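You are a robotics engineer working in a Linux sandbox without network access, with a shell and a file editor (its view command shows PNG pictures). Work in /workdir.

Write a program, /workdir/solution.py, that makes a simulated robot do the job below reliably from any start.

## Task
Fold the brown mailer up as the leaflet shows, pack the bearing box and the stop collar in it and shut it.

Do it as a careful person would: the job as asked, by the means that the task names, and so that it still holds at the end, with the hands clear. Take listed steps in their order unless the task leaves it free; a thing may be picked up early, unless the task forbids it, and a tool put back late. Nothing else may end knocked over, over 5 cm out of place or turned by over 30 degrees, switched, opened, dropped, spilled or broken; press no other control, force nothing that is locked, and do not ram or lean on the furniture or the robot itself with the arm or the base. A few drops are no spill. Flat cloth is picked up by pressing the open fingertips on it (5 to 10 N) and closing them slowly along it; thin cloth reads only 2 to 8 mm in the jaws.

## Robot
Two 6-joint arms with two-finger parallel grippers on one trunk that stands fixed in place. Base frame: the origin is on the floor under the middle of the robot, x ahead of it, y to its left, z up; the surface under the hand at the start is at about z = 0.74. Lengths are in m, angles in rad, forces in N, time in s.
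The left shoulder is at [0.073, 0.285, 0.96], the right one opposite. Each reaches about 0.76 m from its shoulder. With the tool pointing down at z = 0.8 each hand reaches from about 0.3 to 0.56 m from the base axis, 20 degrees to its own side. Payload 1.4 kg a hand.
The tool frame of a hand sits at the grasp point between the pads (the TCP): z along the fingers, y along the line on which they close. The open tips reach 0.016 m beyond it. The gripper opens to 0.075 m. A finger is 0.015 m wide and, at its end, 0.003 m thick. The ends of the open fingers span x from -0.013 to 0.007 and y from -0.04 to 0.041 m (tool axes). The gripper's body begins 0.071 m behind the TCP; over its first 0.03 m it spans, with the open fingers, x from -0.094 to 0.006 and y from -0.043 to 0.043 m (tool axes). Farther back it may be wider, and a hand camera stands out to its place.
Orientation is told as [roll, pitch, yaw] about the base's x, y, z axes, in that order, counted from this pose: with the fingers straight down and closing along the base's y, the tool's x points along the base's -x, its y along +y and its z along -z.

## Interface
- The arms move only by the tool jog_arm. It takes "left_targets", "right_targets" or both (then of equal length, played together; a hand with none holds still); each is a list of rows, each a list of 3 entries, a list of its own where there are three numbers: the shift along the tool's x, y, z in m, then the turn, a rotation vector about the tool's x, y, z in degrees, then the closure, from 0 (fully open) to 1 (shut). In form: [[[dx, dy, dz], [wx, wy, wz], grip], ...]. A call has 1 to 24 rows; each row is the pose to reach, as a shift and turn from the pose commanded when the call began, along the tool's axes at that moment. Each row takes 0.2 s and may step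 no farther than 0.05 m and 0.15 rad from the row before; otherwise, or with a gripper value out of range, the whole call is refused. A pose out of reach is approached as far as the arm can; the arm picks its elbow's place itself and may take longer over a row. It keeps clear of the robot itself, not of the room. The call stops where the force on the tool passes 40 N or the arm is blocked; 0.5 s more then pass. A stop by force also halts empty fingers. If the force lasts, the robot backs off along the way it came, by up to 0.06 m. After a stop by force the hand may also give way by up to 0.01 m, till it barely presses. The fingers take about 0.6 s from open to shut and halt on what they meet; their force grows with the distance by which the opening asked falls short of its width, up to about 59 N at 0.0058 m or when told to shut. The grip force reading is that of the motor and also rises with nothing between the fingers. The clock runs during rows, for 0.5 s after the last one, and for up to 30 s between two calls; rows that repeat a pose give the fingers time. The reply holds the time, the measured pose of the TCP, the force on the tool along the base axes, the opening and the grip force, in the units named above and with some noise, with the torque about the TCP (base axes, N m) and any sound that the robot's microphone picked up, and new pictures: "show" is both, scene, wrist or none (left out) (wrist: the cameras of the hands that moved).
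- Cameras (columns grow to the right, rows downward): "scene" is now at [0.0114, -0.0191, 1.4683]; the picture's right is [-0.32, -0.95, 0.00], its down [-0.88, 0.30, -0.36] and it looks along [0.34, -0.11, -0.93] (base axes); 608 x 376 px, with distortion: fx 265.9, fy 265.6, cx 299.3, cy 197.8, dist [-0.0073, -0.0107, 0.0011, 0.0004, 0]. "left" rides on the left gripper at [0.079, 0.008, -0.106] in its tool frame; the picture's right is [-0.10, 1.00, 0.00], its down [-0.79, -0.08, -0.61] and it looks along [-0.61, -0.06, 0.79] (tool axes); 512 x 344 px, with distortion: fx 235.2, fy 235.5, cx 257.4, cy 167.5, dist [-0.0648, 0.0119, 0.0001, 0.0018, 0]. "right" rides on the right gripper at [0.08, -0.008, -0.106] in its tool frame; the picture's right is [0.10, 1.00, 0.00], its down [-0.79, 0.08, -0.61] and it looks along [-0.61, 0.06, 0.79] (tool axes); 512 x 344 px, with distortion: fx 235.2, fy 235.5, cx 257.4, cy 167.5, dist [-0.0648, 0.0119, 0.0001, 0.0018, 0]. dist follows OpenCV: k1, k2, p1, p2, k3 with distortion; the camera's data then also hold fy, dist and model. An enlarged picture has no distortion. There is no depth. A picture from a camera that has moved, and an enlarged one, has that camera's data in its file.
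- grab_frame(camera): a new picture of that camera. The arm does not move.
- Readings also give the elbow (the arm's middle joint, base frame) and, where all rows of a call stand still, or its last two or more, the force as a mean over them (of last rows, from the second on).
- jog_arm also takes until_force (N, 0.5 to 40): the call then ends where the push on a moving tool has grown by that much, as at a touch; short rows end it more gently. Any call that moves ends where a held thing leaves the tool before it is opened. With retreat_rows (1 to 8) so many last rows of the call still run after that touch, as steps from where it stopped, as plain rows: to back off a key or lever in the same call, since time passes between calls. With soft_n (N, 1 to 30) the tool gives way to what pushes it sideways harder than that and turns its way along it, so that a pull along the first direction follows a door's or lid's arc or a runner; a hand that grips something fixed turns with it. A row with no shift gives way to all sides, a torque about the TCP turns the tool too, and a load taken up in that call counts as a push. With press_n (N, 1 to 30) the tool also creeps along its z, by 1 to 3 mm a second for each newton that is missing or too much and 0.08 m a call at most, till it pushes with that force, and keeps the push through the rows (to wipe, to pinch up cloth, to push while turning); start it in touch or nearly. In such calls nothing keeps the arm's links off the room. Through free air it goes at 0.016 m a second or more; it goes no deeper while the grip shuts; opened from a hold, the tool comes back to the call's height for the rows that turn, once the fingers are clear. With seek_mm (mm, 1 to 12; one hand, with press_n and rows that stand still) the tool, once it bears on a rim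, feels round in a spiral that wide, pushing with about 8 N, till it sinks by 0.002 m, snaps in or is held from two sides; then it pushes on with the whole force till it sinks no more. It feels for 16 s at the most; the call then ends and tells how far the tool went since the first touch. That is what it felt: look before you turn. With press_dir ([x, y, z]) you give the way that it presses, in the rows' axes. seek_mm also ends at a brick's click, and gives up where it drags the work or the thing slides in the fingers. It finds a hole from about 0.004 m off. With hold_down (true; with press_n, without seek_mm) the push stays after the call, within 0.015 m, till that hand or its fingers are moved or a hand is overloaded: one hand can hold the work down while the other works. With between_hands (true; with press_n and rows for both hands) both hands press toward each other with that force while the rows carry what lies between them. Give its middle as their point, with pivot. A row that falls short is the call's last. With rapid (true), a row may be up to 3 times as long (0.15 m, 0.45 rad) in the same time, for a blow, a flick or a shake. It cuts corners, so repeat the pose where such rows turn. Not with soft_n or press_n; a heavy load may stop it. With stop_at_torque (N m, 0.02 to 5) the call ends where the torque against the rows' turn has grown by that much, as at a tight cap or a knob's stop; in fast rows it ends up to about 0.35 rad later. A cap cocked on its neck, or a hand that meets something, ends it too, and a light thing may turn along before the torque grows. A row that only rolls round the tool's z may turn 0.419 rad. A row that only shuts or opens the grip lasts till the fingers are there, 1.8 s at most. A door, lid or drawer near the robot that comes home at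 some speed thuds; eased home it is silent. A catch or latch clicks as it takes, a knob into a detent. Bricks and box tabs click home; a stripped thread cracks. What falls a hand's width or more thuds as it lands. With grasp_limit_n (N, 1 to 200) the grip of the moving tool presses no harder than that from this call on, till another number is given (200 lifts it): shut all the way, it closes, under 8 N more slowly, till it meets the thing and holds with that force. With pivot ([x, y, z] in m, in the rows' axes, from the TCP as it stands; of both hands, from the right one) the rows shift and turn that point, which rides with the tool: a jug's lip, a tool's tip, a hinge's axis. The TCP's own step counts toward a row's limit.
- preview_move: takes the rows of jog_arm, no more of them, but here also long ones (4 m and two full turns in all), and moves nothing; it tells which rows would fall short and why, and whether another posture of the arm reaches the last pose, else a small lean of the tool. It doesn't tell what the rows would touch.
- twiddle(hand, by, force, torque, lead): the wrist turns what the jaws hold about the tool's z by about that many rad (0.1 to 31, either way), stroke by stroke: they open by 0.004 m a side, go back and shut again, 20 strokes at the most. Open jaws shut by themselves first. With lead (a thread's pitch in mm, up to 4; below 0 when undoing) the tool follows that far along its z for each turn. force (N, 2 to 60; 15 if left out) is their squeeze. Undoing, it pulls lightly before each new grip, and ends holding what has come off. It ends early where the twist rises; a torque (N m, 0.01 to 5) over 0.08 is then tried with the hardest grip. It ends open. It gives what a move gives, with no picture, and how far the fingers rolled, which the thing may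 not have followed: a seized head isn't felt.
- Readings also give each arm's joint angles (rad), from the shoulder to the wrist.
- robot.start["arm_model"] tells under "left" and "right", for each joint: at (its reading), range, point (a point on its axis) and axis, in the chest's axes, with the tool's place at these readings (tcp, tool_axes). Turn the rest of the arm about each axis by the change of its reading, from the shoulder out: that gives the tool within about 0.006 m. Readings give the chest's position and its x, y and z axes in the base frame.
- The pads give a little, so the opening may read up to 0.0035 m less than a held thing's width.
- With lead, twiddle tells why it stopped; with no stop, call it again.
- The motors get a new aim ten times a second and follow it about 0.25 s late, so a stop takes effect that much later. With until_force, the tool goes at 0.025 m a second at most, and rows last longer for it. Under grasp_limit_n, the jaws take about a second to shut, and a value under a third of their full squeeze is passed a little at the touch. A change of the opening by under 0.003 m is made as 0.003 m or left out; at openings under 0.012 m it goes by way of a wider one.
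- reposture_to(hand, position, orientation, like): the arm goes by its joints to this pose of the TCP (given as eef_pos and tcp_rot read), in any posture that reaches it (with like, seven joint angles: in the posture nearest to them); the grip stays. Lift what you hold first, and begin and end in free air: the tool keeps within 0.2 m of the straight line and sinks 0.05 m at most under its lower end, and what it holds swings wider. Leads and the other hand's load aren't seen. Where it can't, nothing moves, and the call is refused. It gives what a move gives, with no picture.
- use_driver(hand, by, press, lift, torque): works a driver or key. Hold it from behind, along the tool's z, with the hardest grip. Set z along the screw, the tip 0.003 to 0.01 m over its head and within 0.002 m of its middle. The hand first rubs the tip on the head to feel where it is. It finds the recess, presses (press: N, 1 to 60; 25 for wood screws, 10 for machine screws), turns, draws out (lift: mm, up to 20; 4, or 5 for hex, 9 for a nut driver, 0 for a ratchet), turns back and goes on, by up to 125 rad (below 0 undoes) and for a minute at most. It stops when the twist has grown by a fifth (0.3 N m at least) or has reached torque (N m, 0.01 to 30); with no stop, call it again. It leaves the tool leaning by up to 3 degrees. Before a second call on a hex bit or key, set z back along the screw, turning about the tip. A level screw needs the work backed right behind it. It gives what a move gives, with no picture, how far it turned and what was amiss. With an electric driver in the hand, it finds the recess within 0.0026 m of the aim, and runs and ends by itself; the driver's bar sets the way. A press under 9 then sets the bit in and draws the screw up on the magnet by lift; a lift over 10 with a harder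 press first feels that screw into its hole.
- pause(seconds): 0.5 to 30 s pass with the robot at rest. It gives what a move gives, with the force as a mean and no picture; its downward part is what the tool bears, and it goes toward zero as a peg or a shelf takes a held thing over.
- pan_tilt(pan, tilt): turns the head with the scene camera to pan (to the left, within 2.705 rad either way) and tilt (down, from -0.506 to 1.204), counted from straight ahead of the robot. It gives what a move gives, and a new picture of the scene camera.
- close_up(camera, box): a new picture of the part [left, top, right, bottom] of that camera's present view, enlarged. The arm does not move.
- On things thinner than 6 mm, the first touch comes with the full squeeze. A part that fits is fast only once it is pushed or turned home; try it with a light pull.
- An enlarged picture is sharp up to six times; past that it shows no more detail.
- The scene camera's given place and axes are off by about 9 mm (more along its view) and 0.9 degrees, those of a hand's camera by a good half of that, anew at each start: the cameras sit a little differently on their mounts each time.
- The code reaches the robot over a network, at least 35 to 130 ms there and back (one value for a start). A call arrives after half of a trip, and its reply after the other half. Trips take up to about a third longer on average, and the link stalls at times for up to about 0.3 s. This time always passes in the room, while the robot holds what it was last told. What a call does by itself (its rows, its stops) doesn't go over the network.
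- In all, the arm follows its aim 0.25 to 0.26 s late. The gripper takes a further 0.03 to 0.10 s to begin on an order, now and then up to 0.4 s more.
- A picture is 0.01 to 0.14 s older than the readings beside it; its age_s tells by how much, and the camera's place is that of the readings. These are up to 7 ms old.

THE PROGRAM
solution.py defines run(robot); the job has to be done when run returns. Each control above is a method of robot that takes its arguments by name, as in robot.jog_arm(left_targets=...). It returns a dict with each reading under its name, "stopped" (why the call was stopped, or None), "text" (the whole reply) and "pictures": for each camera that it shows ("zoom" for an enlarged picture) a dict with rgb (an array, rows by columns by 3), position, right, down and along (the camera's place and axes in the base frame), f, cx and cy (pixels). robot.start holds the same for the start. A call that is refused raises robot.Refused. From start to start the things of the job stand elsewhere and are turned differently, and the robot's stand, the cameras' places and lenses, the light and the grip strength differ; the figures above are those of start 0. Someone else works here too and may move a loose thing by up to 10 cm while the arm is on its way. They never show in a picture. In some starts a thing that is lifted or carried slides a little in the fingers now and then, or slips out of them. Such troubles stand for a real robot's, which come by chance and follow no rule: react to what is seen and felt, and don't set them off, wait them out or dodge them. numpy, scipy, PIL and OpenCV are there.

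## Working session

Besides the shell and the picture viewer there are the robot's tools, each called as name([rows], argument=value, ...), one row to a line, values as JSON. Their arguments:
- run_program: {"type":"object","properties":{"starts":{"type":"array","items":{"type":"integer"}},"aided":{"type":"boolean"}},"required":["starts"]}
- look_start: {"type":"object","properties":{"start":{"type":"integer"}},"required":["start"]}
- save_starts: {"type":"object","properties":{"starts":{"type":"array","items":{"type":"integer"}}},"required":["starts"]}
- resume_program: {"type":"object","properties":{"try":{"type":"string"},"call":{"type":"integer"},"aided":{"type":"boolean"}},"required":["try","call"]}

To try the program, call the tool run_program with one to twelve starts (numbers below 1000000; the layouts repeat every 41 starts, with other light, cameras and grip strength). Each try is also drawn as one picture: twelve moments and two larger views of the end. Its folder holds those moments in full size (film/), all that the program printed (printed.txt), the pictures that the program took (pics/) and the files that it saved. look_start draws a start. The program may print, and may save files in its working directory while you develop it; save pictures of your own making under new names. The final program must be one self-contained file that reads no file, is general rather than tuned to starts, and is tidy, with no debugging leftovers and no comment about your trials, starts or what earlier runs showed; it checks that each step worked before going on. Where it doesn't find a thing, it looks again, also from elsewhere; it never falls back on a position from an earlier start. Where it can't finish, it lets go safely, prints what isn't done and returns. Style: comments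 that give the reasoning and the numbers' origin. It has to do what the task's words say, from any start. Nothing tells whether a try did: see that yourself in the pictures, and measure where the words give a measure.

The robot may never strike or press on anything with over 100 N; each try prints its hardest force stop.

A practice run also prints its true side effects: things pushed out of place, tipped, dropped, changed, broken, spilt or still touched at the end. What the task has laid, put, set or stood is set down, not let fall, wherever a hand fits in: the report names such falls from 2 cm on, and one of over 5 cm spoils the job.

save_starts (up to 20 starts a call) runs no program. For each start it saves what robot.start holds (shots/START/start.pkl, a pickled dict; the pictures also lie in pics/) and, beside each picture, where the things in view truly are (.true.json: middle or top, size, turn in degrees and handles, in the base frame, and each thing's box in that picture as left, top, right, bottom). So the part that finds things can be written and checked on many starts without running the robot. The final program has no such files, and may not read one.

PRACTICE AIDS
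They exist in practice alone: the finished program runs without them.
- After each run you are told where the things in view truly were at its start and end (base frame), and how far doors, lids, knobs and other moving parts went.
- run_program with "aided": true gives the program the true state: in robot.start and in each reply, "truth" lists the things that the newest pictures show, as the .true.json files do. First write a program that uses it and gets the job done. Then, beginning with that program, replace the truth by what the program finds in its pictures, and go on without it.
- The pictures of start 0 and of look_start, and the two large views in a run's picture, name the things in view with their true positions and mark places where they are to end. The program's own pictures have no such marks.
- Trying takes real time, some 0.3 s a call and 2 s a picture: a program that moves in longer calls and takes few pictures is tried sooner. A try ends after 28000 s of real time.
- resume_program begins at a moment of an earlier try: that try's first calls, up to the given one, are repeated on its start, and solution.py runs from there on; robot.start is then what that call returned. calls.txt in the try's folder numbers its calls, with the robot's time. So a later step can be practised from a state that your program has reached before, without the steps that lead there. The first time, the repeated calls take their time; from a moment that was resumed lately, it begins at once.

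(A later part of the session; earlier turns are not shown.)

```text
truly, parts that move: brown mailer right front ear turns from 90 (shut) to 0 (open) degrees: -0 at the start, -69.9 to 161.2 on the way, 89.5 at the end; brown mailer left front ear turns from 90 (shut) to 0 (open) degrees: -0 at the start, -69.9 to 164.7 on the way, 89.5 at the end; brown mailer right wall top turns from 90 (shut) to 0 (open) degrees: 0 at the start, -1.6 to 98 on the way, 87.4 at the end; brown mailer right outer wall turns from 90 (shut) to 0 (open) degrees: -0 at the start, -1.2 to 90.4 on the way, 89.6 at the end; brown mailer front wall turns from 90 (shut) to 0 (open) degrees: 0 at the start, 0 to 159.2 on the way, 89.4 at the end; brown mailer right inner wall turns from 90 (shut) to 0 (open) degrees: 0 at the start, 0 to 109.9 on the way, 92 at the end; brown mailer left outer wall turns from 90 (shut) to 0 (open) degrees: -0 at the start, -0.7 to 90.4 on the way, 89.6 at the end; brown mailer left wall top turns from 90 (shut) to 0 (open) degrees: 0 at the start, -0.5 to 94.7 on the way, 88.2 at the end

start 4: the program ran to its end; ended at 831 s after 425 calls; force stops 0; side effects: none; picture: runs/082_start4/film.png
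truly, at the start (base frame, m): brown mailer middle [0.382, -0.137, 0.741], turned 38.0 degrees; bearing box middle [0.399, 0.26, 0.749], turned 148.0 degrees; brown mailer inside top [0.38, -0.134, 0.743], turned 38.0 degrees; stop collar middle [0.259, -0.421, 0.748], turned -137.0 degrees; brown mailer lid middle [0.276, 0.001, 0.741], turned to -0.0 degrees (shut 90.0, open 0.0); brown mailer tuck flap middle [0.225, 0.067, 0.741], turned to -0.0 degrees (shut 90.0, open 0.0); brown mailer right lid wing middle [0.359, 0.066, 0.741], turned to 0.0 degrees (shut 90.0, open 0.0); brown mailer back wall middle [0.328, -0.067, 0.741], turned to -0.0 degrees (shut 90.0, open 0.0); brown mailer left lid wing middle [0.192, -0.063, 0.741], turned to 0.0 degrees (shut 90.0, open 0.0); brown mailer left outer wall middle [0.284, -0.213, 0.741], turned to -0.0 degrees (shut 90.0, open 0.0); brown mailer left front ear middle [0.344, -0.276, 0.741], turned to -0.0 degrees (shut 90.0, open 0.0); brown mailer left wall top middle [0.256, -0.234, 0.741], turned to 0.0 degrees (shut 90.0, open 0.0); brown mailer right back ear middle [0.42, 0.002, 0.741], turned to 0.0 degrees (shut 90.0, open 0.0); brown mailer left inner wall middle [0.229, -0.255, 0.741], turned to 0.0 degrees (shut 90.0, open 0.0); brown mailer front wall middle [0.436, -0.206, 0.741], turned to 0.0 degrees (shut 90.0, open 0.0); brown mailer left back ear middle [0.238, -0.138, 0.741], turned to 0.0 degrees (shut 90.0, open 0.0)
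truly, at the end (base frame, m): brown mailer middle [0.398, 0.017, 0.741], turned -88.0 degrees; bearing box middle [0.388, 0.038, 0.752], turned -178.0 degrees; brown mailer inside top [0.402, 0.017, 0.743], turned -88.0 degrees; stop collar middle [0.259, -0.421, 0.748], turned -137.0 degrees; brown mailer left lid wing middle [0.478, 0.125, 0.853], turned to 0.2 degrees (shut 90.0, open 0.0); brown mailer right lid wing middle [0.48, -0.084, 0.857], turned to 18.7 degrees (shut 90.0, open 0.0); brown mailer left wall top middle [0.395, 0.107, 0.805], turned to 88.0 degrees (shut 90.0, open 0.0); brown mailer right wall top middle [0.402, -0.073, 0.805], turned to 88.5 degrees (shut 90.0, open 0.0); brown mailer left front ear middle [0.363, 0.106, 0.772], turned to 89.5 degrees (shut 90.0, open 0.0); brown mailer left outer wall middle [0.395, 0.11, 0.773], turned to 89.6 degrees (shut 90.0, open 0.0); brown mailer right front ear middle [0.37, -0.074, 0.772], turned to 89.5 degrees (shut 90.0, open 0.0); brown mailer right outer wall middle [0.402, -0.077, 0.773], turned to 89.6 degrees (shut 90.0, open 0.0); brown mailer left inner wall middle [0.395, 0.103, 0.774], turned to 91.3 degrees (shut 90.0, open 0.0); brown mailer right inner wall middle [0.401, -0.07, 0.774], turned to 90.8 degrees (shut 90.0, open 0.0); brown mailer left back ear middle [0.427, 0.108, 0.772], turned to 89.5 degrees (shut 90.0, open 0.0); brown mailer lid middle [0.482, 0.02, 0.853], turned to -28.2 degrees (shut 90.0, open 0.0)
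truly, parts that move: brown mailer lid turns from 90 (shut) to 0 (open) degrees: -0 at the start, -64.9 to 6.8 on the way, -28.2 at the end; brown mailer tuck flap turns from 90 (shut) to 0 (open) degrees: -0 at the start, -6.3 to 0.1 on the way, -1.2 at the end; brown mailer right lid wing turns from 90 (shut) to 0 (open) degrees: 0 at the start, 0 to 47.1 on the way, 18.7 at the end; brown mailer back wall turns from 90 (shut) to 0 (open) degrees: -0 at the start, -0.2 to 162.2 on the way, 89.3 at the end; brown mailer left lid wing turns from 90 (shut) to 0 (open) degrees: 0 at the start, 0 to 0.3 on the way, 0.2 at the end; brown mailer left outer wall turns from 90 (shut) to 0 (open) degrees: -0 at the start, -1.6 to 90.4 on the way, 89.6 at the end; brown mailer left front ear turns from 90 (shut) to 0 (open) degrees: -0 at the start, -72.3 to 165.7 on the way, 89.5 at the end; brown mailer left wall top turns from 90 (shut) to 0 (open) degrees: 0 at the start, -0.5 to 96 on the way, 88 at the end

start 5: the program ran to its end; ended at 842 s after 450 calls; force stops 0; side effects: none; picture: runs/082_start5/film.png
truly, at the start (base frame, m): brown mailer middle [0.248, 0.018, 0.741], turned -114.0 degrees; bearing box middle [0.2, 0.354, 0.749], turned -53.0 degrees; brown mailer inside top [0.252, 0.016, 0.743], turned -114.0 degrees; stop collar middle [0.353, -0.4, 0.748], turned 164.0 degrees; brown mailer left outer wall middle [0.3, 0.132, 0.741], turned to -0.0 degrees (shut 90.0, open 0.0); brown mailer left wall top middle [0.314, 0.164, 0.741], turned to 0.0 degrees (shut 90.0, open 0.0); brown mailer left back ear middle [0.374, 0.087, 0.741], turned to 0.0 degrees (shut 90.0, open 0.0); brown mailer left inner wall middle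 [0.328, 0.195, 0.741], turned to 0.0 degrees (shut 90.0, open 0.0); brown mailer left front ear middle [0.217, 0.159, 0.741], turned to -0.0 degrees (shut 90.0, open 0.0); brown mailer back wall middle [0.328, -0.019, 0.741], turned to -0.0 degrees (shut 90.0, open 0.0); brown mailer left lid wing middle [0.451, 0.041, 0.741], turned to 0.0 degrees (shut 90.0, open 0.0); brown mailer front wall middle [0.168, 0.054, 0.741], turned to 0.0 degrees (shut 90.0, open 0.0); brown mailer lid middle [0.407, -0.054, 0.741], turned to -0.0 degrees (shut 90.0, open 0.0); brown mailer right back ear middle [0.279, -0.123, 0.741], turned to 0.0 degrees (shut 90.0, open 0.0); brown mailer right outer wall middle [0.196, -0.096, 0.741], turned to -0.0 degrees (shut 90.0, open 0.0); brown mailer tuck flap middle [0.482, -0.089, 0.741], turned to -0.0 degrees (shut 90.0, open 0.0)
truly, at the end (base frame, m): brown mailer middle [0.393, -0.029, 0.741], turned -94.0 degrees; bearing box middle [0.386, -0.005, 0.752], turned 176.0 degrees; brown mailer inside top [0.397, -0.029, 0.743], turned -94.0 degrees; stop collar middle [0.337, -0.476, 0.748], turned 164.0 degrees; brown mailer right lid wing middle [0.464, -0.139, 0.856], turned to 18.7 degrees (shut 90.0, open 0.0); brown mailer right wall top middle [0.386, -0.119, 0.805], turned to 87.9 degrees (shut 90.0, open 0.0); brown mailer left wall top middle [0.4, 0.061, 0.805], turned to 87.2 degrees (shut 90.0, open 0.0); brown mailer left lid wing middle [0.486, 0.07, 0.852], turned to 0.0 degrees (shut 90.0, open 0.0); brown mailer left front ear middle [0.368, 0.063, 0.772], turned to 89.5 degrees (shut 90.0, open 0.0); brown mailer right outer wall middle [0.386, -0.122, 0.773], turned to 89.6 degrees (shut 90.0, open 0.0);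 brown mailer right front ear middle [0.355, -0.116, 0.772], turned to 89.5 degrees (shut 90.0, open 0.0); brown mailer left outer wall middle [0.4, 0.064, 0.773], turned to 89.6 degrees (shut 90.0, open 0.0); brown mailer right inner wall middle [0.387, -0.115, 0.774], turned to 91.5 degrees (shut 90.0, open 0.0); brown mailer left inner wall middle [0.399, 0.057, 0.774], turned to 92.2 degrees (shut 90.0, open 0.0); brown mailer left back ear middle [0.431, 0.058, 0.772], turned to 89.5 degrees (shut 90.0, open 0.0); brown mailer lid middle [0.478, -0.035, 0.852], turned to -30.3 degrees (shut 90.0, open 0.0)
truly, parts that move: brown mailer left outer wall turns from 90 (shut) to 0 (open) degrees: -0 at the start, -1.7 to 90.4 on the way, 89.6 at the end; brown mailer left wall top turns from 90 (shut) to 0 (open) degrees: 0 at the start, -0.5 to 96.8 on the way, 87.2 at the end; brown mailer left back ear turns from 90 (shut) to 0 (open) degrees: 0 at the start, -77.6 to 153.5 on the way, 89.5 at the end; brown mailer left inner wall turns from 90 (shut) to 0 (open) degrees: 0 at the start, -0.4 to 109.9 on the way, 92.2 at the end; brown mailer left front ear turns from 90 (shut) to 0 (open) degrees: -0 at the start, -71.7 to 163.4 on the way, 89.5 at the end; brown mailer back wall turns from 90 (shut) to 0 (open) degrees: -0 at the start, -0 to 162.1 on the way, 89.3 at the end; brown mailer left lid wing turns from 90 (shut) to 0 (open) degrees: 0 at the start, 0 to 0 on the way, 0 at the end; brown mailer front wall turns from 90 (shut) to 0 (open) degrees: 0 at the start, 0 to 160.2 on the way, 89.3 at the end

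start 6: the program ran to its end; ended at 704 s after 381 calls; force stops 0; side effects: none; picture: runs/082_start6/film.png
truly, at the start (base frame, m): brown mailer middle [0.464, -0.056, 0.741], turned -77.0 degrees; bearing box middle [0.56, 0.208, 0.749], turned 81.0 degrees; brown mailer inside top [0.468, -0.055, 0.743], turned -77.0 degrees; stop collar middle [0.616, -0.388, 0.748], turned -83.0 degrees; brown mailer front wall middle [0.379, -0.077, 0.741], turned to 0.0 degrees (shut 90.0, open 0.0); brown mailer right front ear middle [0.406, -0.188, 0.741], turned to -0.0 degrees (shut 90.0, open 0.0); brown mailer right outer wall middle [0.493, -0.178, 0.741], turned to -0.0 degrees (shut 90.0, open 0.0); brown mailer left front ear middle [0.353, 0.036, 0.741], turned to -0.0 degrees (shut 90.0, open 0.0); brown mailer right wall top middle [0.501, -0.212, 0.741], turned to 0.0 degrees (shut 90.0, open 0.0); brown mailer right inner wall middle [0.509, -0.245, 0.741], turned to 0.0 degrees (shut 90.0, open 0.0); brown mailer left outer wall middle [0.435, 0.065, 0.741], turned to -0.0 degrees (shut 90.0, open 0.0); brown mailer left inner wall middle [0.419, 0.133, 0.741], turned to 0.0 degrees (shut 90.0, open 0.0); brown mailer right back ear middle [0.575, -0.148, 0.741], turned to 0.0 degrees (shut 90.0, open 0.0); brown mailer back wall middle [0.55, -0.036, 0.741], turned to -0.0 degrees (shut 90.0, open 0.0); brown mailer left wall top middle [0.427, 0.099, 0.741], turned to 0.0 degrees (shut 90.0, open 0.0); brown mailer left back ear middle [0.522, 0.076, 0.741], turned to 0.0 degrees (shut 90.0, open 0.0)
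truly, at the end (base frame, m): brown mailer middle [0.405, 0.025, 0.741], turned -96.0 degrees; bearing box middle [0.531, 0.339, 0.749], turned 90.0 degrees; brown mailer inside top [0.409, 0.025, 0.743], turned -96.0 degrees; stop collar middle [0.496, -0.499, 0.748], turned -82.0 degrees; brown mailer right inner wall middle [0.386, -0.168, 0.742], turned to 0.0 degrees (shut 90.0, open 0.0); brown mailer left wall top middle [0.414, 0.115, 0.804], turned to 92.6 degrees (shut 90.0, open 0.0); brown mailer right lid wing middle [0.466, -0.085, 0.859], turned to 20.7 degrees (shut 90.0, open 0.0); brown mailer left lid wing middle [0.494, 0.122, 0.856], turned to -0.7 degrees (shut 90.0, open 0.0); brown mailer right wall top middle [0.39, -0.134, 0.742], turned to 0.1 degrees (shut 90.0, open 0.0); brown mailer left outer wall middle [0.414, 0.118, 0.773], turned to 89.6 degrees (shut 90.0, open 0.0); brown mailer right front ear middle [0.335, -0.084, 0.772], turned to -4.5 degrees (shut 90.0, open 0.0); brown mailer left inner wall middle [0.414, 0.111, 0.773], turned to 86.7 degrees (shut 90.0, open 0.0); brown mailer left back ear middle [0.446, 0.112, 0.772], turned to 89.5 degrees (shut 90.0, open 0.0); brown mailer right outer wall middle [0.393, -0.099, 0.742], turned to 0.1 degrees (shut 90.0, open 0.0); brown mailer right back ear middle [0.429, -0.073, 0.772], turned to 77.0 degrees (shut 90.0, open 0.0); brown mailer front wall middle [0.348, 0.031, 0.773], turned to 87.9 degrees (shut 90.0, open 0.0)
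truly, parts that move: brown mailer front wall turns from 90 (shut) to 0 (open) degrees: 0 at the start, 0 to 159.8 on the way, 87.9 at the end; brown mailer right front ear turns from 90 (shut) to 0 (open) degrees: -0 at the start, -71.6 to 27.8 on the way, -4.5 at the end; brown mailer right outer wall turns from 90 (shut) to 0 (open) degrees: -0 at the start, -4.3 to 2.4 on the way, 0.1 at the end; brown mailer left front ear turns from 90 (shut) to 0 (open) degrees: -0 at the start, -71.6 to 157.9 on the way, 89.5 at the end; brown mailer right wall top turns from 90 (shut) to 0 (open) degrees: 0 at the start, -0.4 to 1.8 on the way, 0.1 at the end; brown mailer right inner wall turns from 90 (shut) to 0 (open) degrees: 0 at the start, 0 to 1.3 on the way, 0 at the end; brown mailer left outer wall turns from 90 (shut) to 0 (open) degrees: -0 at the start, -2.3 to 90.4 on the way, 89.6 at the end; brown mailer left inner wall turns from 90 (shut) to 0 (open) degrees: 0 at the start, 0 to 110.6 on the way, 86.7 at the end

start 7: the program ran to its end; ended at 199 s after 99 calls; force stops 0; side effects: none; picture: runs/082_start7/film.png
truly, at the start (base frame, m): brown mailer middle [0.308, -0.181, 0.741], turned -106.0 degrees; bearing box middle [0.233, 0.237, 0.749], turned 11.0 degrees; brown mailer inside top [0.312, -0.182, 0.743], turned -106.0 degrees; stop collar middle [0.466, -0.489, 0.748], turned 48.0 degrees; brown mailer right inner wall middle [0.253, -0.367, 0.741], turned to 0.0 degrees (shut 90.0, open 0.0); brown mailer right wall top middle [0.263, -0.335, 0.741], turned to 0.0 degrees (shut 90.0, open 0.0); brown mailer right back ear middle [0.359, -0.316, 0.741], turned to 0.0 degrees (shut 90.0, open 0.0); brown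 mailer right outer wall middle [0.273, -0.301, 0.741], turned to -0.0 degrees (shut 90.0, open 0.0); brown mailer right lid wing middle [0.446, -0.331, 0.741], turned to 0.0 degrees (shut 90.0, open 0.0); brown mailer right front ear middle [0.193, -0.267, 0.741], turned to -0.0 degrees (shut 90.0, open 0.0); brown mailer back wall middle [0.393, -0.206, 0.741], turned to -0.0 degrees (shut 90.0, open 0.0); brown mailer lid middle [0.476, -0.23, 0.741], turned to -0.0 degrees (shut 90.0, open 0.0); brown mailer tuck flap middle [0.555, -0.254, 0.741], turned to -0.0 degrees (shut 90.0, open 0.0); brown mailer front wall middle [0.224, -0.156, 0.741], turned to 0.0 degrees (shut 90.0, open 0.0); brown mailer left inner wall middle [0.363, 0.005, 0.741], turned to 0.0 degrees (shut 90.0, open 0.0); brown mailer left lid wing middle [0.506, -0.13, 0.741], turned to 0.0 degrees (shut 90.0, open 0.0)
truly, at the end (base frame, m): brown mailer middle [0.438, 0.123, 0.741], turned -73.0 degrees; bearing box middle [0.301, 0.436, 0.749], turned -28.0 degrees; brown mailer inside top [0.442, 0.125, 0.743], turned -73.0 degrees; stop collar middle [0.466, -0.489, 0.748], turned 48.0 degrees; brown mailer left inner wall middle [0.381, 0.309, 0.742], turned to 0.0 degrees (shut 90.0, open 0.0); brown mailer left wall top middle [0.391, 0.276, 0.742], turned to 0.0 degrees (shut 90.0, open 0.0); brown mailer left outer wall middle [0.401, 0.243, 0.742], turned to 0.0 degrees (shut 90.0, open 0.0); brown mailer right front ear middle [0.389, -0.012, 0.742], turned to 0.0 degrees (shut 90.0, open 0.0); brown mailer right inner wall middle [0.495, -0.062, 0.742], turned to 0.0 degrees (shut 90.0, open 0.0); brown mailer left front ear middle [0.322, 0.208, 0.742], turned to 0.0 degrees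 (shut 90.0, open 0.0); brown mailer left back ear middle [0.487, 0.259, 0.742], turned to 0.2 degrees (shut 90.0, open 0.0); brown mailer right wall top middle [0.485, -0.029, 0.742], turned to 0.0 degrees (shut 90.0, open 0.0); brown mailer right outer wall middle [0.475, 0.004, 0.742], turned to 0.0 degrees (shut 90.0, open 0.0); brown mailer left lid wing middle [0.574, 0.275, 0.742], turned to 0.0 degrees (shut 90.0, open 0.0); brown mailer front wall middle [0.354, 0.098, 0.742], turned to 0.0 degrees (shut 90.0, open 0.0); leaflet middle [0.699, -0.195, 0.873], turned -91.0 degrees
truly, parts that move: brown mailer right inner wall turns from 90 (shut) to 0 (open) degrees: 0 at the start, 0 to 0 on the way, 0 at the end; brown mailer right wall top turns from 90 (shut) to 0 (open) degrees: 0 at the start, 0 to 0 on the way, 0 at the end; brown mailer right back ear turns from 90 (shut) to 0 (open) degrees: 0 at the start, 0 to 0.3 on the way, 0.3 at the end; brown mailer right outer wall turns from 90 (shut) to 0 (open) degrees: -0 at the start, -0 to 0.2 on the way, 0 at the end; brown mailer right lid wing turns from 90 (shut) to 0 (open) degrees: 0 at the start, 0 to 0 on the way, 0 at the end; brown mailer right front ear turns from 90 (shut) to 0 (open) degrees: -0 at the start, -0 to 0.5 on the way, 0 at the end; brown mailer back wall turns from 90 (shut) to 0 (open) degrees: -0 at the start, -0 to -0 on the way, 0 at the end; brown mailer lid turns from 90 (shut) to 0 (open) degrees: -0 at the start, -0 to -0 on the way, -0 at the end

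start 8: the program ran to its end; ended at 165 s after 84 calls; force stops 0; side effects: none; picture: runs/082_start8/film.png
truly, at the start (base frame, m): brown mailer middle [0.38, -0.196, 0.741], turned -69.0 degrees; bearing box middle [0.391, 0.217, 0.749], turned 128.0 degrees; brown mailer inside top [0.384, -0.194, 0.743], turned -69.0 degrees; stop collar middle [0.55, -0.389, 0.748], turned 141.0 degrees; brown mailer right front ear middle [0.34, -0.334, 0.741], turned to -0.0 degrees (shut 90.0, open 0.0); brown mailer right inner wall middle [0.449, -0.377, 0.741], turned to 0.0 degrees (shut 90.0, open 0.0); brown mailer right wall top middle [0.437, -0.345, 0.741], turned to 0.0 degrees (shut 90.0, open 0.0); brown mailer right outer wall middle [0.424, -0.313, 0.741], turned to -0.0 degrees (shut 90.0, open 0.0); brown mailer front wall middle [0.298, -0.227, 0.741], turned to 0.0 degrees (shut 90.0, open 0.0)
truly, at the end (base frame, m): brown mailer middle [0.437, 0.084, 0.742], turned -66.0 degrees; bearing box middle [0.323, 0.379, 0.749], turned 89.0 degrees; brown mailer inside top [0.44, 0.086, 0.743], turned -66.0 degrees; stop collar middle [0.533, -0.439, 0.748], turned 141.0 degrees; brown mailer left inner wall middle [0.356, 0.261, 0.742], turned to 0.0 degrees (shut 90.0, open 0.0); brown mailer left wall top middle [0.37, 0.229, 0.742], turned to 0.0 degrees (shut 90.0, open 0.0); brown mailer right front ear middle [0.405, -0.057, 0.742], turned to 0.2 degrees (shut 90.0, open 0.0); brown mailer left outer wall middle [0.385, 0.198, 0.742], turned to 0.0 degrees (shut 90.0, open 0.0); brown mailer left back ear middle [0.468, 0.224, 0.742], turned to 0.0 degrees (shut 90.0, open 0.0); brown mailer right inner wall middle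 [0.517, -0.093, 0.742], turned to 0.0 degrees (shut 90.0, open 0.0); brown mailer right wall top middle [0.503, -0.062, 0.742], turned to 0.0 degrees (shut 90.0, open 0.0); brown mailer left front ear middle [0.31, 0.153, 0.742], turned to -0.0 degrees (shut 90.0, open 0.0); brown mailer right outer wall middle [0.488, -0.03, 0.742], turned to 0.0 degrees (shut 90.0, open 0.0); brown mailer left lid wing middle [0.552, 0.252, 0.742], turned to -0.0 degrees (shut 90.0, open 0.0); brown mailer front wall middle [0.357, 0.048, 0.742], turned to 0.0 degrees (shut 90.0, open 0.0); brown mailer back wall middle [0.517, 0.12, 0.742], turned to -0.0 degrees (shut 90.0, open 0.0)
truly, parts that move: brown mailer right front ear turns from 90 (shut) to 0 (open) degrees: -0 at the start, -0 to 0.6 on the way, 0.2 at the end; brown mailer right inner wall turns from 90 (shut) to 0 (open) degrees: 0 at the start, 0 to 0 on the way, 0 at the end; brown mailer right wall top turns from 90 (shut) to 0 (open) degrees: 0 at the start, 0 to 0 on the way, 0 at the end; brown mailer right outer wall turns from 90 (shut) to 0 (open) degrees: -0 at the start, -0 to -0 on the way, 0 at the end; brown mailer front wall turns from 90 (shut) to 0 (open) degrees: 0 at the start, 0 to 0 on the way, 0 at the end; brown mailer left outer wall turns from 90 (shut) to 0 (open) degrees: -0 at the start, -0 to -0 on the way, 0 at the end; brown mailer left back ear turns from 90 (shut) to 0 (open) degrees: 0 at the start, 0 to 0 on the way, 0 at the end; brown mailer left wall top turns from 90 (shut) to 0 (open) degrees: 0 at the start, 0 to 0 on the way, 0 at the end

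start 9: the program ran to its end; ended at 775 s after 413 calls; force stops 0; side effects: none; picture: runs/082_start9/film.png
truly, at the start (base frame, m): brown mailer middle [0.342, 0.016, 0.741], turned -96.0 degrees; bearing box middle [0.442, 0.244, 0.749], turned -58.0 degrees; brown mailer inside top [0.346, 0.015, 0.743], turned -96.0 degrees; stop collar middle [0.455, -0.201, 0.748], turned -100.0 degrees; brown mailer right inner wall middle [0.323, -0.177, 0.741], turned to 0.0 degrees (shut 90.0, open 0.0); brown mailer right wall top middle [0.326, -0.143, 0.741], turned to 0.0 degrees (shut 90.0, open 0.0); brown mailer right outer wall middle [0.329, -0.109, 0.741], turned to -0.0 degrees (shut 90.0, open 0.0); brown mailer right back ear middle [0.417, -0.107, 0.741], turned to 0.0 degrees (shut 90.0, open 0.0); brown mailer right front ear middle [0.244, -0.09, 0.741], turned to -0.0 degrees (shut 90.0, open 0.0); brown mailer right lid wing middle [0.505, -0.106, 0.741], turned to 0.0 degrees (shut 90.0, open 0.0); brown mailer back wall middle [0.429, 0.007, 0.741], turned to -0.0 degrees (shut 90.0, open 0.0); brown mailer front wall middle [0.254, 0.024, 0.741], turned to 0.0 degrees (shut 90.0, open 0.0); brown mailer lid middle [0.515, -0.001, 0.741], turned to -0.0 degrees (shut 90.0, open 0.0); brown mailer tuck flap middle [0.598, -0.009, 0.741], turned to -0.0 degrees (shut 90.0, open 0.0); brown mailer left inner wall middle [0.36, 0.209, 0.741], turned to 0.0 degrees (shut 90.0, open 0.0); brown mailer left back ear middle [0.439, 0.122, 0.741], turned to 0.0 degrees (shut 90.0, open 0.0)
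truly, at the end (base frame, m): brown mailer middle [0.397, 0.003, 0.741], turned -90.0 degrees; bearing box middle [0.388, 0.025, 0.752], turned -90.0 degrees; brown mailer inside top [0.401, 0.003, 0.743], turned -90.0 degrees; stop collar middle [0.302, -0.419, 0.748], turned -41.0 degrees; brown mailer right lid wing middle [0.473, -0.101, 0.857], turned to 21.0 degrees (shut 90.0, open 0.0); brown mailer left lid wing middle [0.481, 0.107, 0.853], turned to -0.8 degrees (shut 90.0, open 0.0); brown mailer left wall top middle [0.397, 0.093, 0.805], turned to 88.2 degrees (shut 90.0, open 0.0); brown mailer right wall top middle [0.396, -0.088, 0.805], turned to 86.8 degrees (shut 90.0, open 0.0); brown mailer left front ear middle [0.365, 0.093, 0.772], turned to 89.5 degrees (shut 90.0, open 0.0); brown mailer left outer wall middle [0.397, 0.096, 0.773], turned to 89.6 degrees (shut 90.0, open 0.0); brown mailer right outer wall middle [0.396, -0.091, 0.773], turned to 89.6 degrees (shut 90.0, open 0.0); brown mailer left inner wall middle [0.397, 0.089, 0.774], turned to 91.1 degrees (shut 90.0, open 0.0); brown mailer right inner wall middle [0.396, -0.084, 0.774], turned to 92.5 degrees (shut 90.0, open 0.0); brown mailer left back ear middle [0.429, 0.093, 0.772], turned to 89.5 degrees (shut 90.0, open 0.0); brown mailer lid middle [0.48, 0.002, 0.853], turned to -27.6 degrees (shut 90.0, open 0.0); brown mailer tuck flap middle [0.52, 0.002, 0.925], turned to -1.1 degrees (shut 90.0, open 0.0)
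truly, parts that move: brown mailer right inner wall turns from 90 (shut) to 0 (open) degrees: 0 at the start, 0 to 109.5 on the way, 92.5 at the end; brown mailer right wall top turns from 90 (shut) to 0 (open) degrees: 0 at the start, -1.6 to 98.1 on the way, 86.8 at the end; brown mailer right outer wall turns from 90 (shut) to 0 (open) degrees: -0 at the start, -2.6 to 90.4 on the way, 89.6 at the end; brown mailer right back ear turns from 90 (shut) to 0 (open) degrees: 0 at the start, -76.4 to 150.8 on the way, 89.5 at the end; brown mailer right front ear turns from 90 (shut) to 0 (open) degrees: -0 at the start, -73.6 to 157.6 on the way, 89.5 at the end; brown mailer right lid wing turns from 90 (shut) to 0 (open) degrees: 0 at the start, 0 to 47.4 on the way, 21 at the end; brown mailer back wall turns from 90 (shut) to 0 (open) degrees: -0 at the start, -0 to 161.7 on the way, 89.3 at the end; brown mailer front wall turns from 90 (shut) to 0 (open) degrees: 0 at the start, 0 to 161.7 on the way, 89.4 at the end

start 14: the program ran to its end; ended at 800 s after 441 calls; force stops 0; side effects: none; picture: runs/082_start14/film.png
truly, at the start (base frame, m): brown mailer middle [0.541, -0.015, 0.741], turned 137.0 degrees; bearing box middle [0.402, 0.22, 0.749], turned -139.0 degrees; brown mailer inside top [0.539, -0.018, 0.743], turned 137.0 degrees; stop collar middle [0.383, -0.338, 0.748], turned 79.0 degrees; brown mailer tuck flap middle [0.366, -0.203, 0.741], turned to -0.0 degrees (shut 90.0, open 0.0); brown mailer right inner wall middle [0.399, 0.117, 0.741], turned to 0.0 degrees (shut 90.0, open 0.0); brown mailer right wall top middle [0.424, 0.094, 0.741], turned to 0.0 degrees (shut 90.0, open 0.0); brown mailer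 left lid wing middle [0.499, -0.215, 0.741], turned to 0.0 degrees (shut 90.0, open 0.0)
truly, at the end (base frame, m): brown mailer middle [0.391, -0.016, 0.741], turned -92.0 degrees; bearing box middle [0.384, 0.005, 0.752], turned 178.0 degrees; brown mailer inside top [0.395, -0.016, 0.743], turned -92.0 degrees; stop collar middle [0.384, -0.501, 0.748], turned 78.0 degrees; brown mailer right lid wing middle [0.466, -0.122, 0.857], turned to 18.8 degrees (shut 90.0, open 0.0); brown mailer left lid wing middle [0.478, 0.087, 0.853], turned to 0.0 degrees (shut 90.0, open 0.0); brown mailer right wall top middle [0.389, -0.106, 0.805], turned to 88.7 degrees (shut 90.0, open 0.0); brown mailer left wall top middle [0.394, 0.074, 0.805], turned to 86.8 degrees (shut 90.0, open 0.0); brown mailer left front ear middle [0.362, 0.075, 0.772], turned to 89.5 degrees (shut 90.0, open 0.0); brown mailer right outer wall middle [0.389, -0.11, 0.773], turned to 89.6 degrees (shut 90.0, open 0.0); brown mailer right front ear middle [0.357, -0.105, 0.772], turned to 89.5 degrees (shut 90.0, open 0.0); brown mailer left outer wall middle [0.394, 0.077, 0.773], turned to 89.6 degrees (shut 90.0, open 0.0); brown mailer right inner wall middle [0.389, -0.102, 0.774], turned to 90.6 degrees (shut 90.0, open 0.0); brown mailer left inner wall middle [0.394, 0.07, 0.774], turned to 92.6 degrees (shut 90.0, open 0.0); brown mailer left back ear middle [0.426, 0.073, 0.772], turned to 89.5 degrees (shut 90.0, open 0.0); brown mailer lid middle [0.475, -0.019, 0.853], turned to -28.0 degrees (shut 90.0, open 0.0)
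truly, parts that move: brown mailer tuck flap turns from 90 (shut) to 0 (open) degrees: -0 at the start, -8.9 to 0.1 on the way, -1.3 at the end; brown mailer right inner wall turns from 90 (shut) to 0 (open) degrees: 0 at the start, 0 to 110.4 on the way, 90.6 at the end; brown mailer right wall top turns from 90 (shut) to 0 (open) degrees: 0 at the start, -1.4 to 98.1 on the way, 88.7 at the end; brown mailer left lid wing turns from 90 (shut) to 0 (open) degrees: 0 at the start, 0 to 0 on the way, 0 at the end; brown mailer right lid wing turns from 90 (shut) to 0 (open) degrees: 0 at the start, 0 to 47.6 on the way, 18.8 at the end; brown mailer right back ear turns from 90 (shut) to 0 (open) degrees: 0 at the start, -78.1 to 156 on the way, 89.5 at the end; brown mailer lid turns from 90 (shut) to 0 (open) degrees: -0 at the start, -64 to 6.9 on the way, -28 at the end; brown mailer back wall turns from 90 (shut) to 0 (open) degrees: -0 at the start, -0 to 162.2 on the way, 89.3 at the end
```

```bash
cd /workdir; cat sm; for s in 0 1 3 4 5 6 7 8 9 14; do echo "== $s"; grep -E "NOT DONE|MISSED|Error|Failed|STOP" runs/082_start$s/log.txt | cut -c1-220 | tail -n 4; done
```

```text
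#!/bin/bash
# sm RUN [tail]: one line per start with the steps done, then the tail of the log
for d in $(ls -d /workdir/runs/$1_start* | sort -V); do echo "== $(basename $d) done=$(grep -c '^DONE' $d/log.txt) missed=$(grep -c '^MISSED' $d/log.txt) notdone=$(grep -c '^NOT DONE' $d/log.txt) $(tail -1 $d/calls.txt | cut -c1-14)"; tr -s ' ' < $d/log.txt | sed 's/\[ /[/g; s/ \]/]/g; s/\. / /g; s/\.\]/]/g' | grep -E "${Y:-^(NOT DONE|MISSED|STOP|FINISHED|REACH|[a-z_]*\.?Failed|[A-Za-z]*Error)}" | tail -${2:-3} | cut -c1-${W:-200}; done; date +%d.%H:%M
== 0
NOT DONE ('side_wall', 'right') {'right outer': 50, 'lid': -31} | LBE=76 LFE=88 LLW=18 RBE=82 RFE=84 RIW=65 ROW=51 RWT=47 M[445, 22, 741] -88.0
    if name not in ('stand_walls',): raise Failed('dev stop')  #DEV
a_geom.Failed: dev stop
== 1
MISSED lift_back a pose was out of reach
NOT DONE ('lift_back', 'right') {'back': 0} | RLW=16 M[274, -11, 742] -105.0
    if name not in ('stand_walls',): raise Failed('dev stop')  #DEV
a_geom.Failed: dev stop
== 3
STOP 387 stopped in row 14 (left hand): the held thing left the tool; the commanded pose is now the measured one
MISSED stow stopped in row 14 (left hand): the held thing left the tool; the commanded pose is now the measured one
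    raise Failed('the mailer does not look as it should')
a_geom.Failed: the mailer does not look as it should
== 4
    raise Failed(f'the {item.name} cannot be found')
a_geom.Failed: the bearing box cannot be found
== 5
    raise Failed(f'the {item.name} cannot be found')
a_geom.Failed: the bearing box cannot be found
== 6
NOT DONE ('side_wall', 'right') {'right outer': 1, 'lid': -19} | LBE=90 LFE=90 LIW=87 LLW=-1 LOW=90 LWT=93 RBE=77 RFE=-4 RLW=21 M[405, 25, 741] -96.0
    if name not in ('stand_walls',): raise Failed('dev stop')  #DEV
a_geom.Failed: dev stop
== 7
NOT DONE ('lift_back', 'left') {'back': 0} |  M[438, 123, 741] -73.0
    if name not in ('stand_walls',): raise Failed('dev stop')  #DEV
a_geom.Failed: dev stop
== 8
MISSED lift_back stopped in row 14 (left hand): the arm was blocked (hand on something outside); the commanded pose is now the measured one
NOT DONE ('lift_back', 'left') {'back': 0} |  M[437, 84, 742] -66.0
    if name not in ('stand_walls',): raise Failed('dev stop')  #DEV
a_geom.Failed: dev stop
== 9
    raise Failed(f'the {item.name} cannot be found')
a_geom.Failed: the bearing box cannot be found
== 14
    raise Failed(f'the {item.name} cannot be found')
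a_geom.Failed: the bearing box cannot be found
```

```bash
cd /workdir && cat src/e_bench.py; grep -n -A40 "before pack" runs/082_start4/log.txt | cut -c1-230 | head -50; ls runs/082_start4/pics | tail -n 30 | tr '\n' ' '
```

```text
from e_calib import *  #DEV


# ---------------------------------------------------------------- the bench and the goods

def opened(mask, size):
    return cv2.morphologyEx(mask.astype(np.uint8), cv2.MORPH_OPEN, np.ones((size, size), np.uint8))


def largest_hull(mask, whole=False):
    """The convex hull of the largest patch of a mask, or of the whole of it, as a mask."""
    hull = np.zeros(mask.shape, np.uint8)
    patches, _ = cv2.findContours(mask, cv2.RETR_EXTERNAL, cv2.CHAIN_APPROX_SIMPLE)
    if patches:
        cv2.fillConvexPoly(hull, cv2.convexHull(np.vstack(patches) if whole else max(patches, key=cv2.contourArea)), 1)
    return hull


class Bench:
    """Where the bench top ends and where the leaflet stands on it.

    The top is the large dark patch round the blank. Floor and wall are over twice as bright,
    and the leaflet, which stands within the top's outline, is four times as bright."""

    def __init__(self, picture, place):
        self.grid = Grid((0, -900), (1100, 900), 4)
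        rgb, seen = picture.from_above(self.grid, 0)
        blank = self.grid.distance(self.grid.fill(footprint(place, {})))
        light = rgb.sum(-1) / np.median(rgb.sum(-1)[seen & (blank > 20) & (blank < 80)])
        slope = np.hypot(*np.gradient(np.log(cv2.GaussianBlur(light, (0, 0), 1) + 0.05)))
        even = seen & (light < 1.7) & (slope < 0.045)       # floor in shadow is dark too, but beyond a step
        top = largest_hull(opened(even | (blank < 20), 13))         # legs and rails are under 52 mm thick
        top = largest_hull(top & (even | (blank < 0)), True)
        self.inside = -self.grid.distance(top)
        leaflet = largest_hull(opened(seen & (light > 2.8) & (blank > 8) & (self.inside > 8), 3))
        self.behind_leaflet = leaflet > 0
        self.find_foot(self.grid.points[self.behind_leaflet.ravel()])

    def find_foot(self, cells):
        """The leaflet's foot is the long side of its patch that lies nearest to the robot."""
        self.foot = None
        if len(cells) > 100:
            corners = cv2.approxPolyDP(cv2.convexHull(cells.astype(np.float32)), 14, True)[:, 0].astype(float)
            sides = [(a, b) for a, b in zip(corners, np.roll(corners, -1, 0)) if np.linalg.norm(a - b) > 250]
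            self.foot = min(sides, key=lambda side: np.linalg.norm(side[0] + side[1]), default=None)

    def margin(self, points):
        """How far points lie inside the bench top's outline."""
        return self.grid.lookup(self.inside, points)

    def leaflet_gap(self, points):
        """How far points stay from the leaflet, a board that leans back by 30 degrees from its foot."""
        if self.foot is None:
            return np.full(points.shape[:-1], 99.0)
        a, b = self.foot
        along = unit(b - a)
        front = vec(along[1], -along[0]) * np.sign(along[0] * a[1] - along[1] * a[0])
        offset = points[..., :2] - (a + b) / 2
        return np.maximum(offset @ front * cos(30) + (points[..., 2] - TABLE) * sin(30),
                          abs(offset @ along) - np.linalg.norm(b - a) / 2)


class Item:
    """One of the two goods: its shape, its tint in a picture and where it was last seen."""

    def __init__(self, name, rim, height, tint, squeeze, berth):
        self.name, self.tint, self.squeeze, self.berth = name, tint, squeeze, berth
        self.corners = np.array([(x, y, z) for x, y in rim for z in (0, height)], float)
        self.height, self.width = height, 2 * self.corners[:, 0].max()
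        self.round = len(rim) > 4
        self.place = None

    def rolls(self):
        """Rolls of the hand at which the jaws are square to the item's sides."""
        return np.arange(0, 360, 15) if self.round else np.arange(0, 360, 90) + self.place[2] + 90

    def tinted(self, rgb):
        """Half the item's own warmth keeps clear of both card and bench."""
        return warmth(rgb) / self.tint > 0.55

    def spot(self, picture, bench, around=None, reach=130):
        """Rough place of the patch that has the item's tint and about its size, or None."""
        grid = Grid((100, -700), (800, 700), 3) if around is None else Grid(around[:2] - reach, around[:2] + reach, 2)
        rgb, seen = picture.from_above(grid, 0.7 * self.height)
        likely = ~bench.grid.lookup(bench.behind_leaflet, grid.points) & (bench.margin(grid.points) > -70)
        mask = opened(self.tinted(rgb) & seen & likely.reshape(grid.shape), 2)
        _, _, boxes, middles = cv2.connectedComponentsWithStats(cv2.dilate(mask, np.ones((3, 3), np.uint8)))
        fitting = [(box[4], k) for k, box in enumerate(boxes) if k and
                   box[4] * grid.step ** 2 > 300 and max(box[2:4]) * grid.step < 2 * self.width]
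        return grid.point(middles[max(fitting)[1]][::-1]) if fitting else None

    def fit(self, picture, spot, floor=0):
        """Exact place of the item near spot, or None if the patch there has not its outline.

        The patch's extent in 36 directions is compared with that of the item's shape; directions
        in which the robot or the picture's edge cuts it off are left out."""
        def shape(place):
            return picture.project(apply(on_table(place), self.corners + floor * UP))

        near = np.zeros(picture.size, np.uint8)
        region = picture.project(block((-60, 60), (-60, 60), (0, self.height)) + (*spot[:2], TABLE))
        cv2.fillConvexPoly(near, cv2.convexHull(region.astype(np.int32)), 1)
        rgb = cv2.GaussianBlur(picture.rgb, (0, 0), 1)
        own = self.tinted(rgb) & (near > 0) & (picture.hidden == 0)
        if own.sum() < 40:
            return None
        if not self.round:      # its shadow is bluish too, but faintly; half of its top is a white label
            blue = rgb[..., 2] - rgb[..., 0]
            own &= blue > 0.25 * np.percentile(blue[own], 90)
            white = (rgb.min(-1) > 0.7 * np.percentile(rgb[own][:, 2], 75)) & (warmth(rgb) < 0.07)
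            own |= white & (near > 0) & (picture.hidden == 0)
        own = cv2.morphologyEx(opened(own, 2), cv2.MORPH_CLOSE, np.ones((5, 5), np.uint8))
        pixels = np.argwhere(largest_hull(own))[:, ::-1].astype(float)
        if len(pixels) < 40:
            return None
        ways = np.array([(cos(a), sin(a)) for a in range(0, 360, 10)])
        extent, ends = (pixels @ ways.T).max(0), pixels[(pixels @ ways.T).argmax(0)]
        free = np.all([picture.lookup(picture.hidden, ends + 3 * way, 1) == 0 for way in ways[::4]], 0)
        if free.sum() < 14:
            return None
        scale = np.ptp(shape((*spot[:2], 0)) @ ways.T, axis=0).min() / self.width      # pixels to the mm

        def misfit(place):
            return ((shape(place) @ ways.T).max(0) - extent)[free] / scale

        best = min((least_squares(misfit, (*spot[:2], yaw), loss='soft_l1', max_nfev=25)
                    for yaw in ((0,) if self.round else (0, 30, 60))), key=lambda result: result.cost)
        miss = np.percentile(abs(best.fun), 80)
        log('  item', self.name, best.x.round(1), 'miss', round(miss, 1), free.sum())  #DEV
        return best.x if miss < 2 + 1.5 / scale else None


def goods():
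    """Sizes as measured in pictures. The carton is gripped gently, the heavy brass ring firmly."""
    return [Item('bearing box', [(27, 27), (-27, 27), (-27, -27), (27, -27)], 18, -0.33, 14, ((-25, -4), 0, 20)),
            Item('stop collar', arc(0, 0, 22, 0, 345, 24), 17, 0.45, 25, ((42, 0), 90, 0))]
309:SAVED 381 before pack 760s
310-packed? bearing box False -326 44 [0.426, 0.34, 0.749]
311-grasp bearing box left [430.41 342.48 -31.33] -31.332817851586924 20 34 [0.426, 0.34, 0.749]
312-  item bearing box [431.9 340.8  58.2] miss 0.8 36
313-385 765s down l [-324.1   49.1    8.5] e[-1.  1.  2.] F[-1.3 -0.3  0.8] w74.9 | LBE=90 LFE=90 LIW=91 LOW=90 LWT=88 RBE=90 RFE=90 RIW=91 RLW=19 ROW=90 RWT=88 M[398, 17, 741] -88.0
314-386 768s grip l [-323.3   47.8    7.5] e[-1. -0.  1.] F[-0.1 -0.4  0.4] w53.8 | LBE=90 LFE=90 LIW=91 LOW=90 LWT=88 RBE=90 RFE=90 RIW=91 RLW=19 ROW=90 RWT=88 M[398, 17, 741] -88.0
315-387 772s over l [-28.1 -16.1  97.8] e[-3. -2. -1.] F[-0.9 -1.  -1.4] w53.8 | BW=89 FW=89 LBE=90 LFE=90 LIW=91 LOW=90 LWT=88 lid=-28 RFE=90 RIW=91 RWT=88 M[398, 17, 741] -88.0
316-388 774s carried l [-22.4  -2.2  23.8] e[ 3. -1.  3.] F[ 1.5 -0.4 -0.7] w53.8 | BW=89 FW=89 LBE=90 LFE=90 LIW=91 LOW=90 LWT=88 RBE=90 RFE=90 RIW=91 ROW=90 RWT=88 M[398, 17, 741] -88.0
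317-389 776s set l [-23.6  -1.7   7.4] e[ 1. -1.  2.] F[-0.2 -0.1  0.8] w53.8 | BW=89 FW=89 LBE=90 LFE=90 LIW=91 LOW=90 LWT=88 RBE=90 RFE=90 RIW=91 ROW=90 RWT=88 M[398, 17, 741] -88.0
318-locate () [396.7  15.2 -88.3] moved [ 0.3  0.  -0.1] 180 0.83 iou 0.842 | LBE=90 LFE=90 LIW=91 LOW=90 LWT=88 RBE=90 RFE=90 RIW=91 RLW=19 ROW=90 RWT=88 M[398, 17, 741] -88.0
319-  item bearing box [393.   36.2   0.4] miss 6.0 36
320-packed? bearing box False -324 45 [0.388, 0.038, 0.752]
321-grasp bearing box left [431.94 340.81  58.23] -31.77061067411222 20 34 [0.388, 0.038, 0.752]
322-  item bearing box [394.6  36.4   0.4] miss 5.4 36
323-  item bearing box [405.   25.5  54.3] miss 10.8 36
324-  item bearing box [391.   53.2   6.1] miss 5.7 23
325-  item bearing box [393.8  27.9  -0.5] miss 6.8 36
326-  item bearing box [389.6  51.5   1.5] miss 6.0 36
327-"/workdir/src/l_run.py", line 174, in work
328-    self.pack(item)
329-    ~~~~~~~~~^^^^^^
330-  File "/workdir/src/l_run.py", line 146, in pack
331-    elif not self.attempt(self.stow, item):
332-             ~~~~~~~~~~~~^^^^^^^^^^^^^^^^^
333-  File "/workdir/src/l_run.py", line 76, in attempt
334-    action(*arguments)
335-    ~~~~~~^^^^^^^^^^^^
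336-  File "/workdir/src/k_goods.py", line 118, in stow
337-    if self.pick(item, hand, item.berth[2]):
338-       ~~~~~~~~~^^^^^^^^^^^^^^^^^^^^^^^^^^^
339-  File "/workdir/src/k_goods.py", line 37, in pick
340-    self.find(item)
341-    ~~~~~~~~~^^^^^^
342-  File "/workdir/src/g_job.py", line 139, in find
343-    raise Failed(f'the {item.name} cannot be found')
344-a_geom.Failed: the bearing box cannot be found
345-
432_left.json 432_left.png 442_zoom.json 442_zoom.png 443_zoom.json 443_zoom.png 445_left.json 445_left.png 448_scene.json 448_scene.png 449_zoom.json 449_zoom.png 451_left.json 451_left.png 454_right.json 454_right.png 457_left.json 457_left.png 460_right.json 460_right.png 463_left.json 463_left.png 466_right.json 466_right.png 469_left.json 469_left.png 472_right.json 472_right.png 474_scene.json 474_scene.png 
```

```bash
cd /workdir && cat mont.py; for s in 4 5 9 14; do ls runs/082_start$s/pics | grep zoom.png | tail -n 3 | tr '\n' ' '; echo; done; python mont.py 2 1 $(for s in 4 5 9 14; do ls runs/082_start$s/pics/*zoom.png | tail -n 2 | head -n 1; done)
```

```text
#!/usr/bin/env python3
"""mont.py cols scale files... -> v/m.png"""
import sys,cv2,numpy as np,os
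cols=int(sys.argv[1]); sc=float(sys.argv[2]); fs=sys.argv[3:]
ims=[]
for f in fs:
    im=cv2.imread(f)
    if im is None: print('missing',f); continue
    if os.environ.get('G'): im=(255*(im/255.)**float(os.environ['G'])).astype(np.uint8)
    im=cv2.resize(im,None,fx=sc,fy=sc,interpolation=cv2.INTER_AREA if sc<1 else cv2.INTER_CUBIC)
    cv2.putText(im,os.path.basename(f)[:-4],(3,14),0,0.45,(0,255,255),1); ims.append(im)
H=max(i.shape[0] for i in ims); W=max(i.shape[1] for i in ims)
rows=(len(ims)+cols-1)//cols
out=np.zeros((rows*H,cols*W,3),np.uint8)
for k,i in enumerate(ims): out[k//cols*H:k//cols*H+i.shape[0],k%cols*W:k%cols*W+i.shape[1]]=i
cv2.imwrite('/workdir/v/m.png',out)
442_zoom.png 443_zoom.png 449_zoom.png 
467_zoom.png 468_zoom.png 474_zoom.png 
429_zoom.png 430_zoom.png 436_zoom.png 
459_zoom.png 460_zoom.png 466_zoom.png 
```

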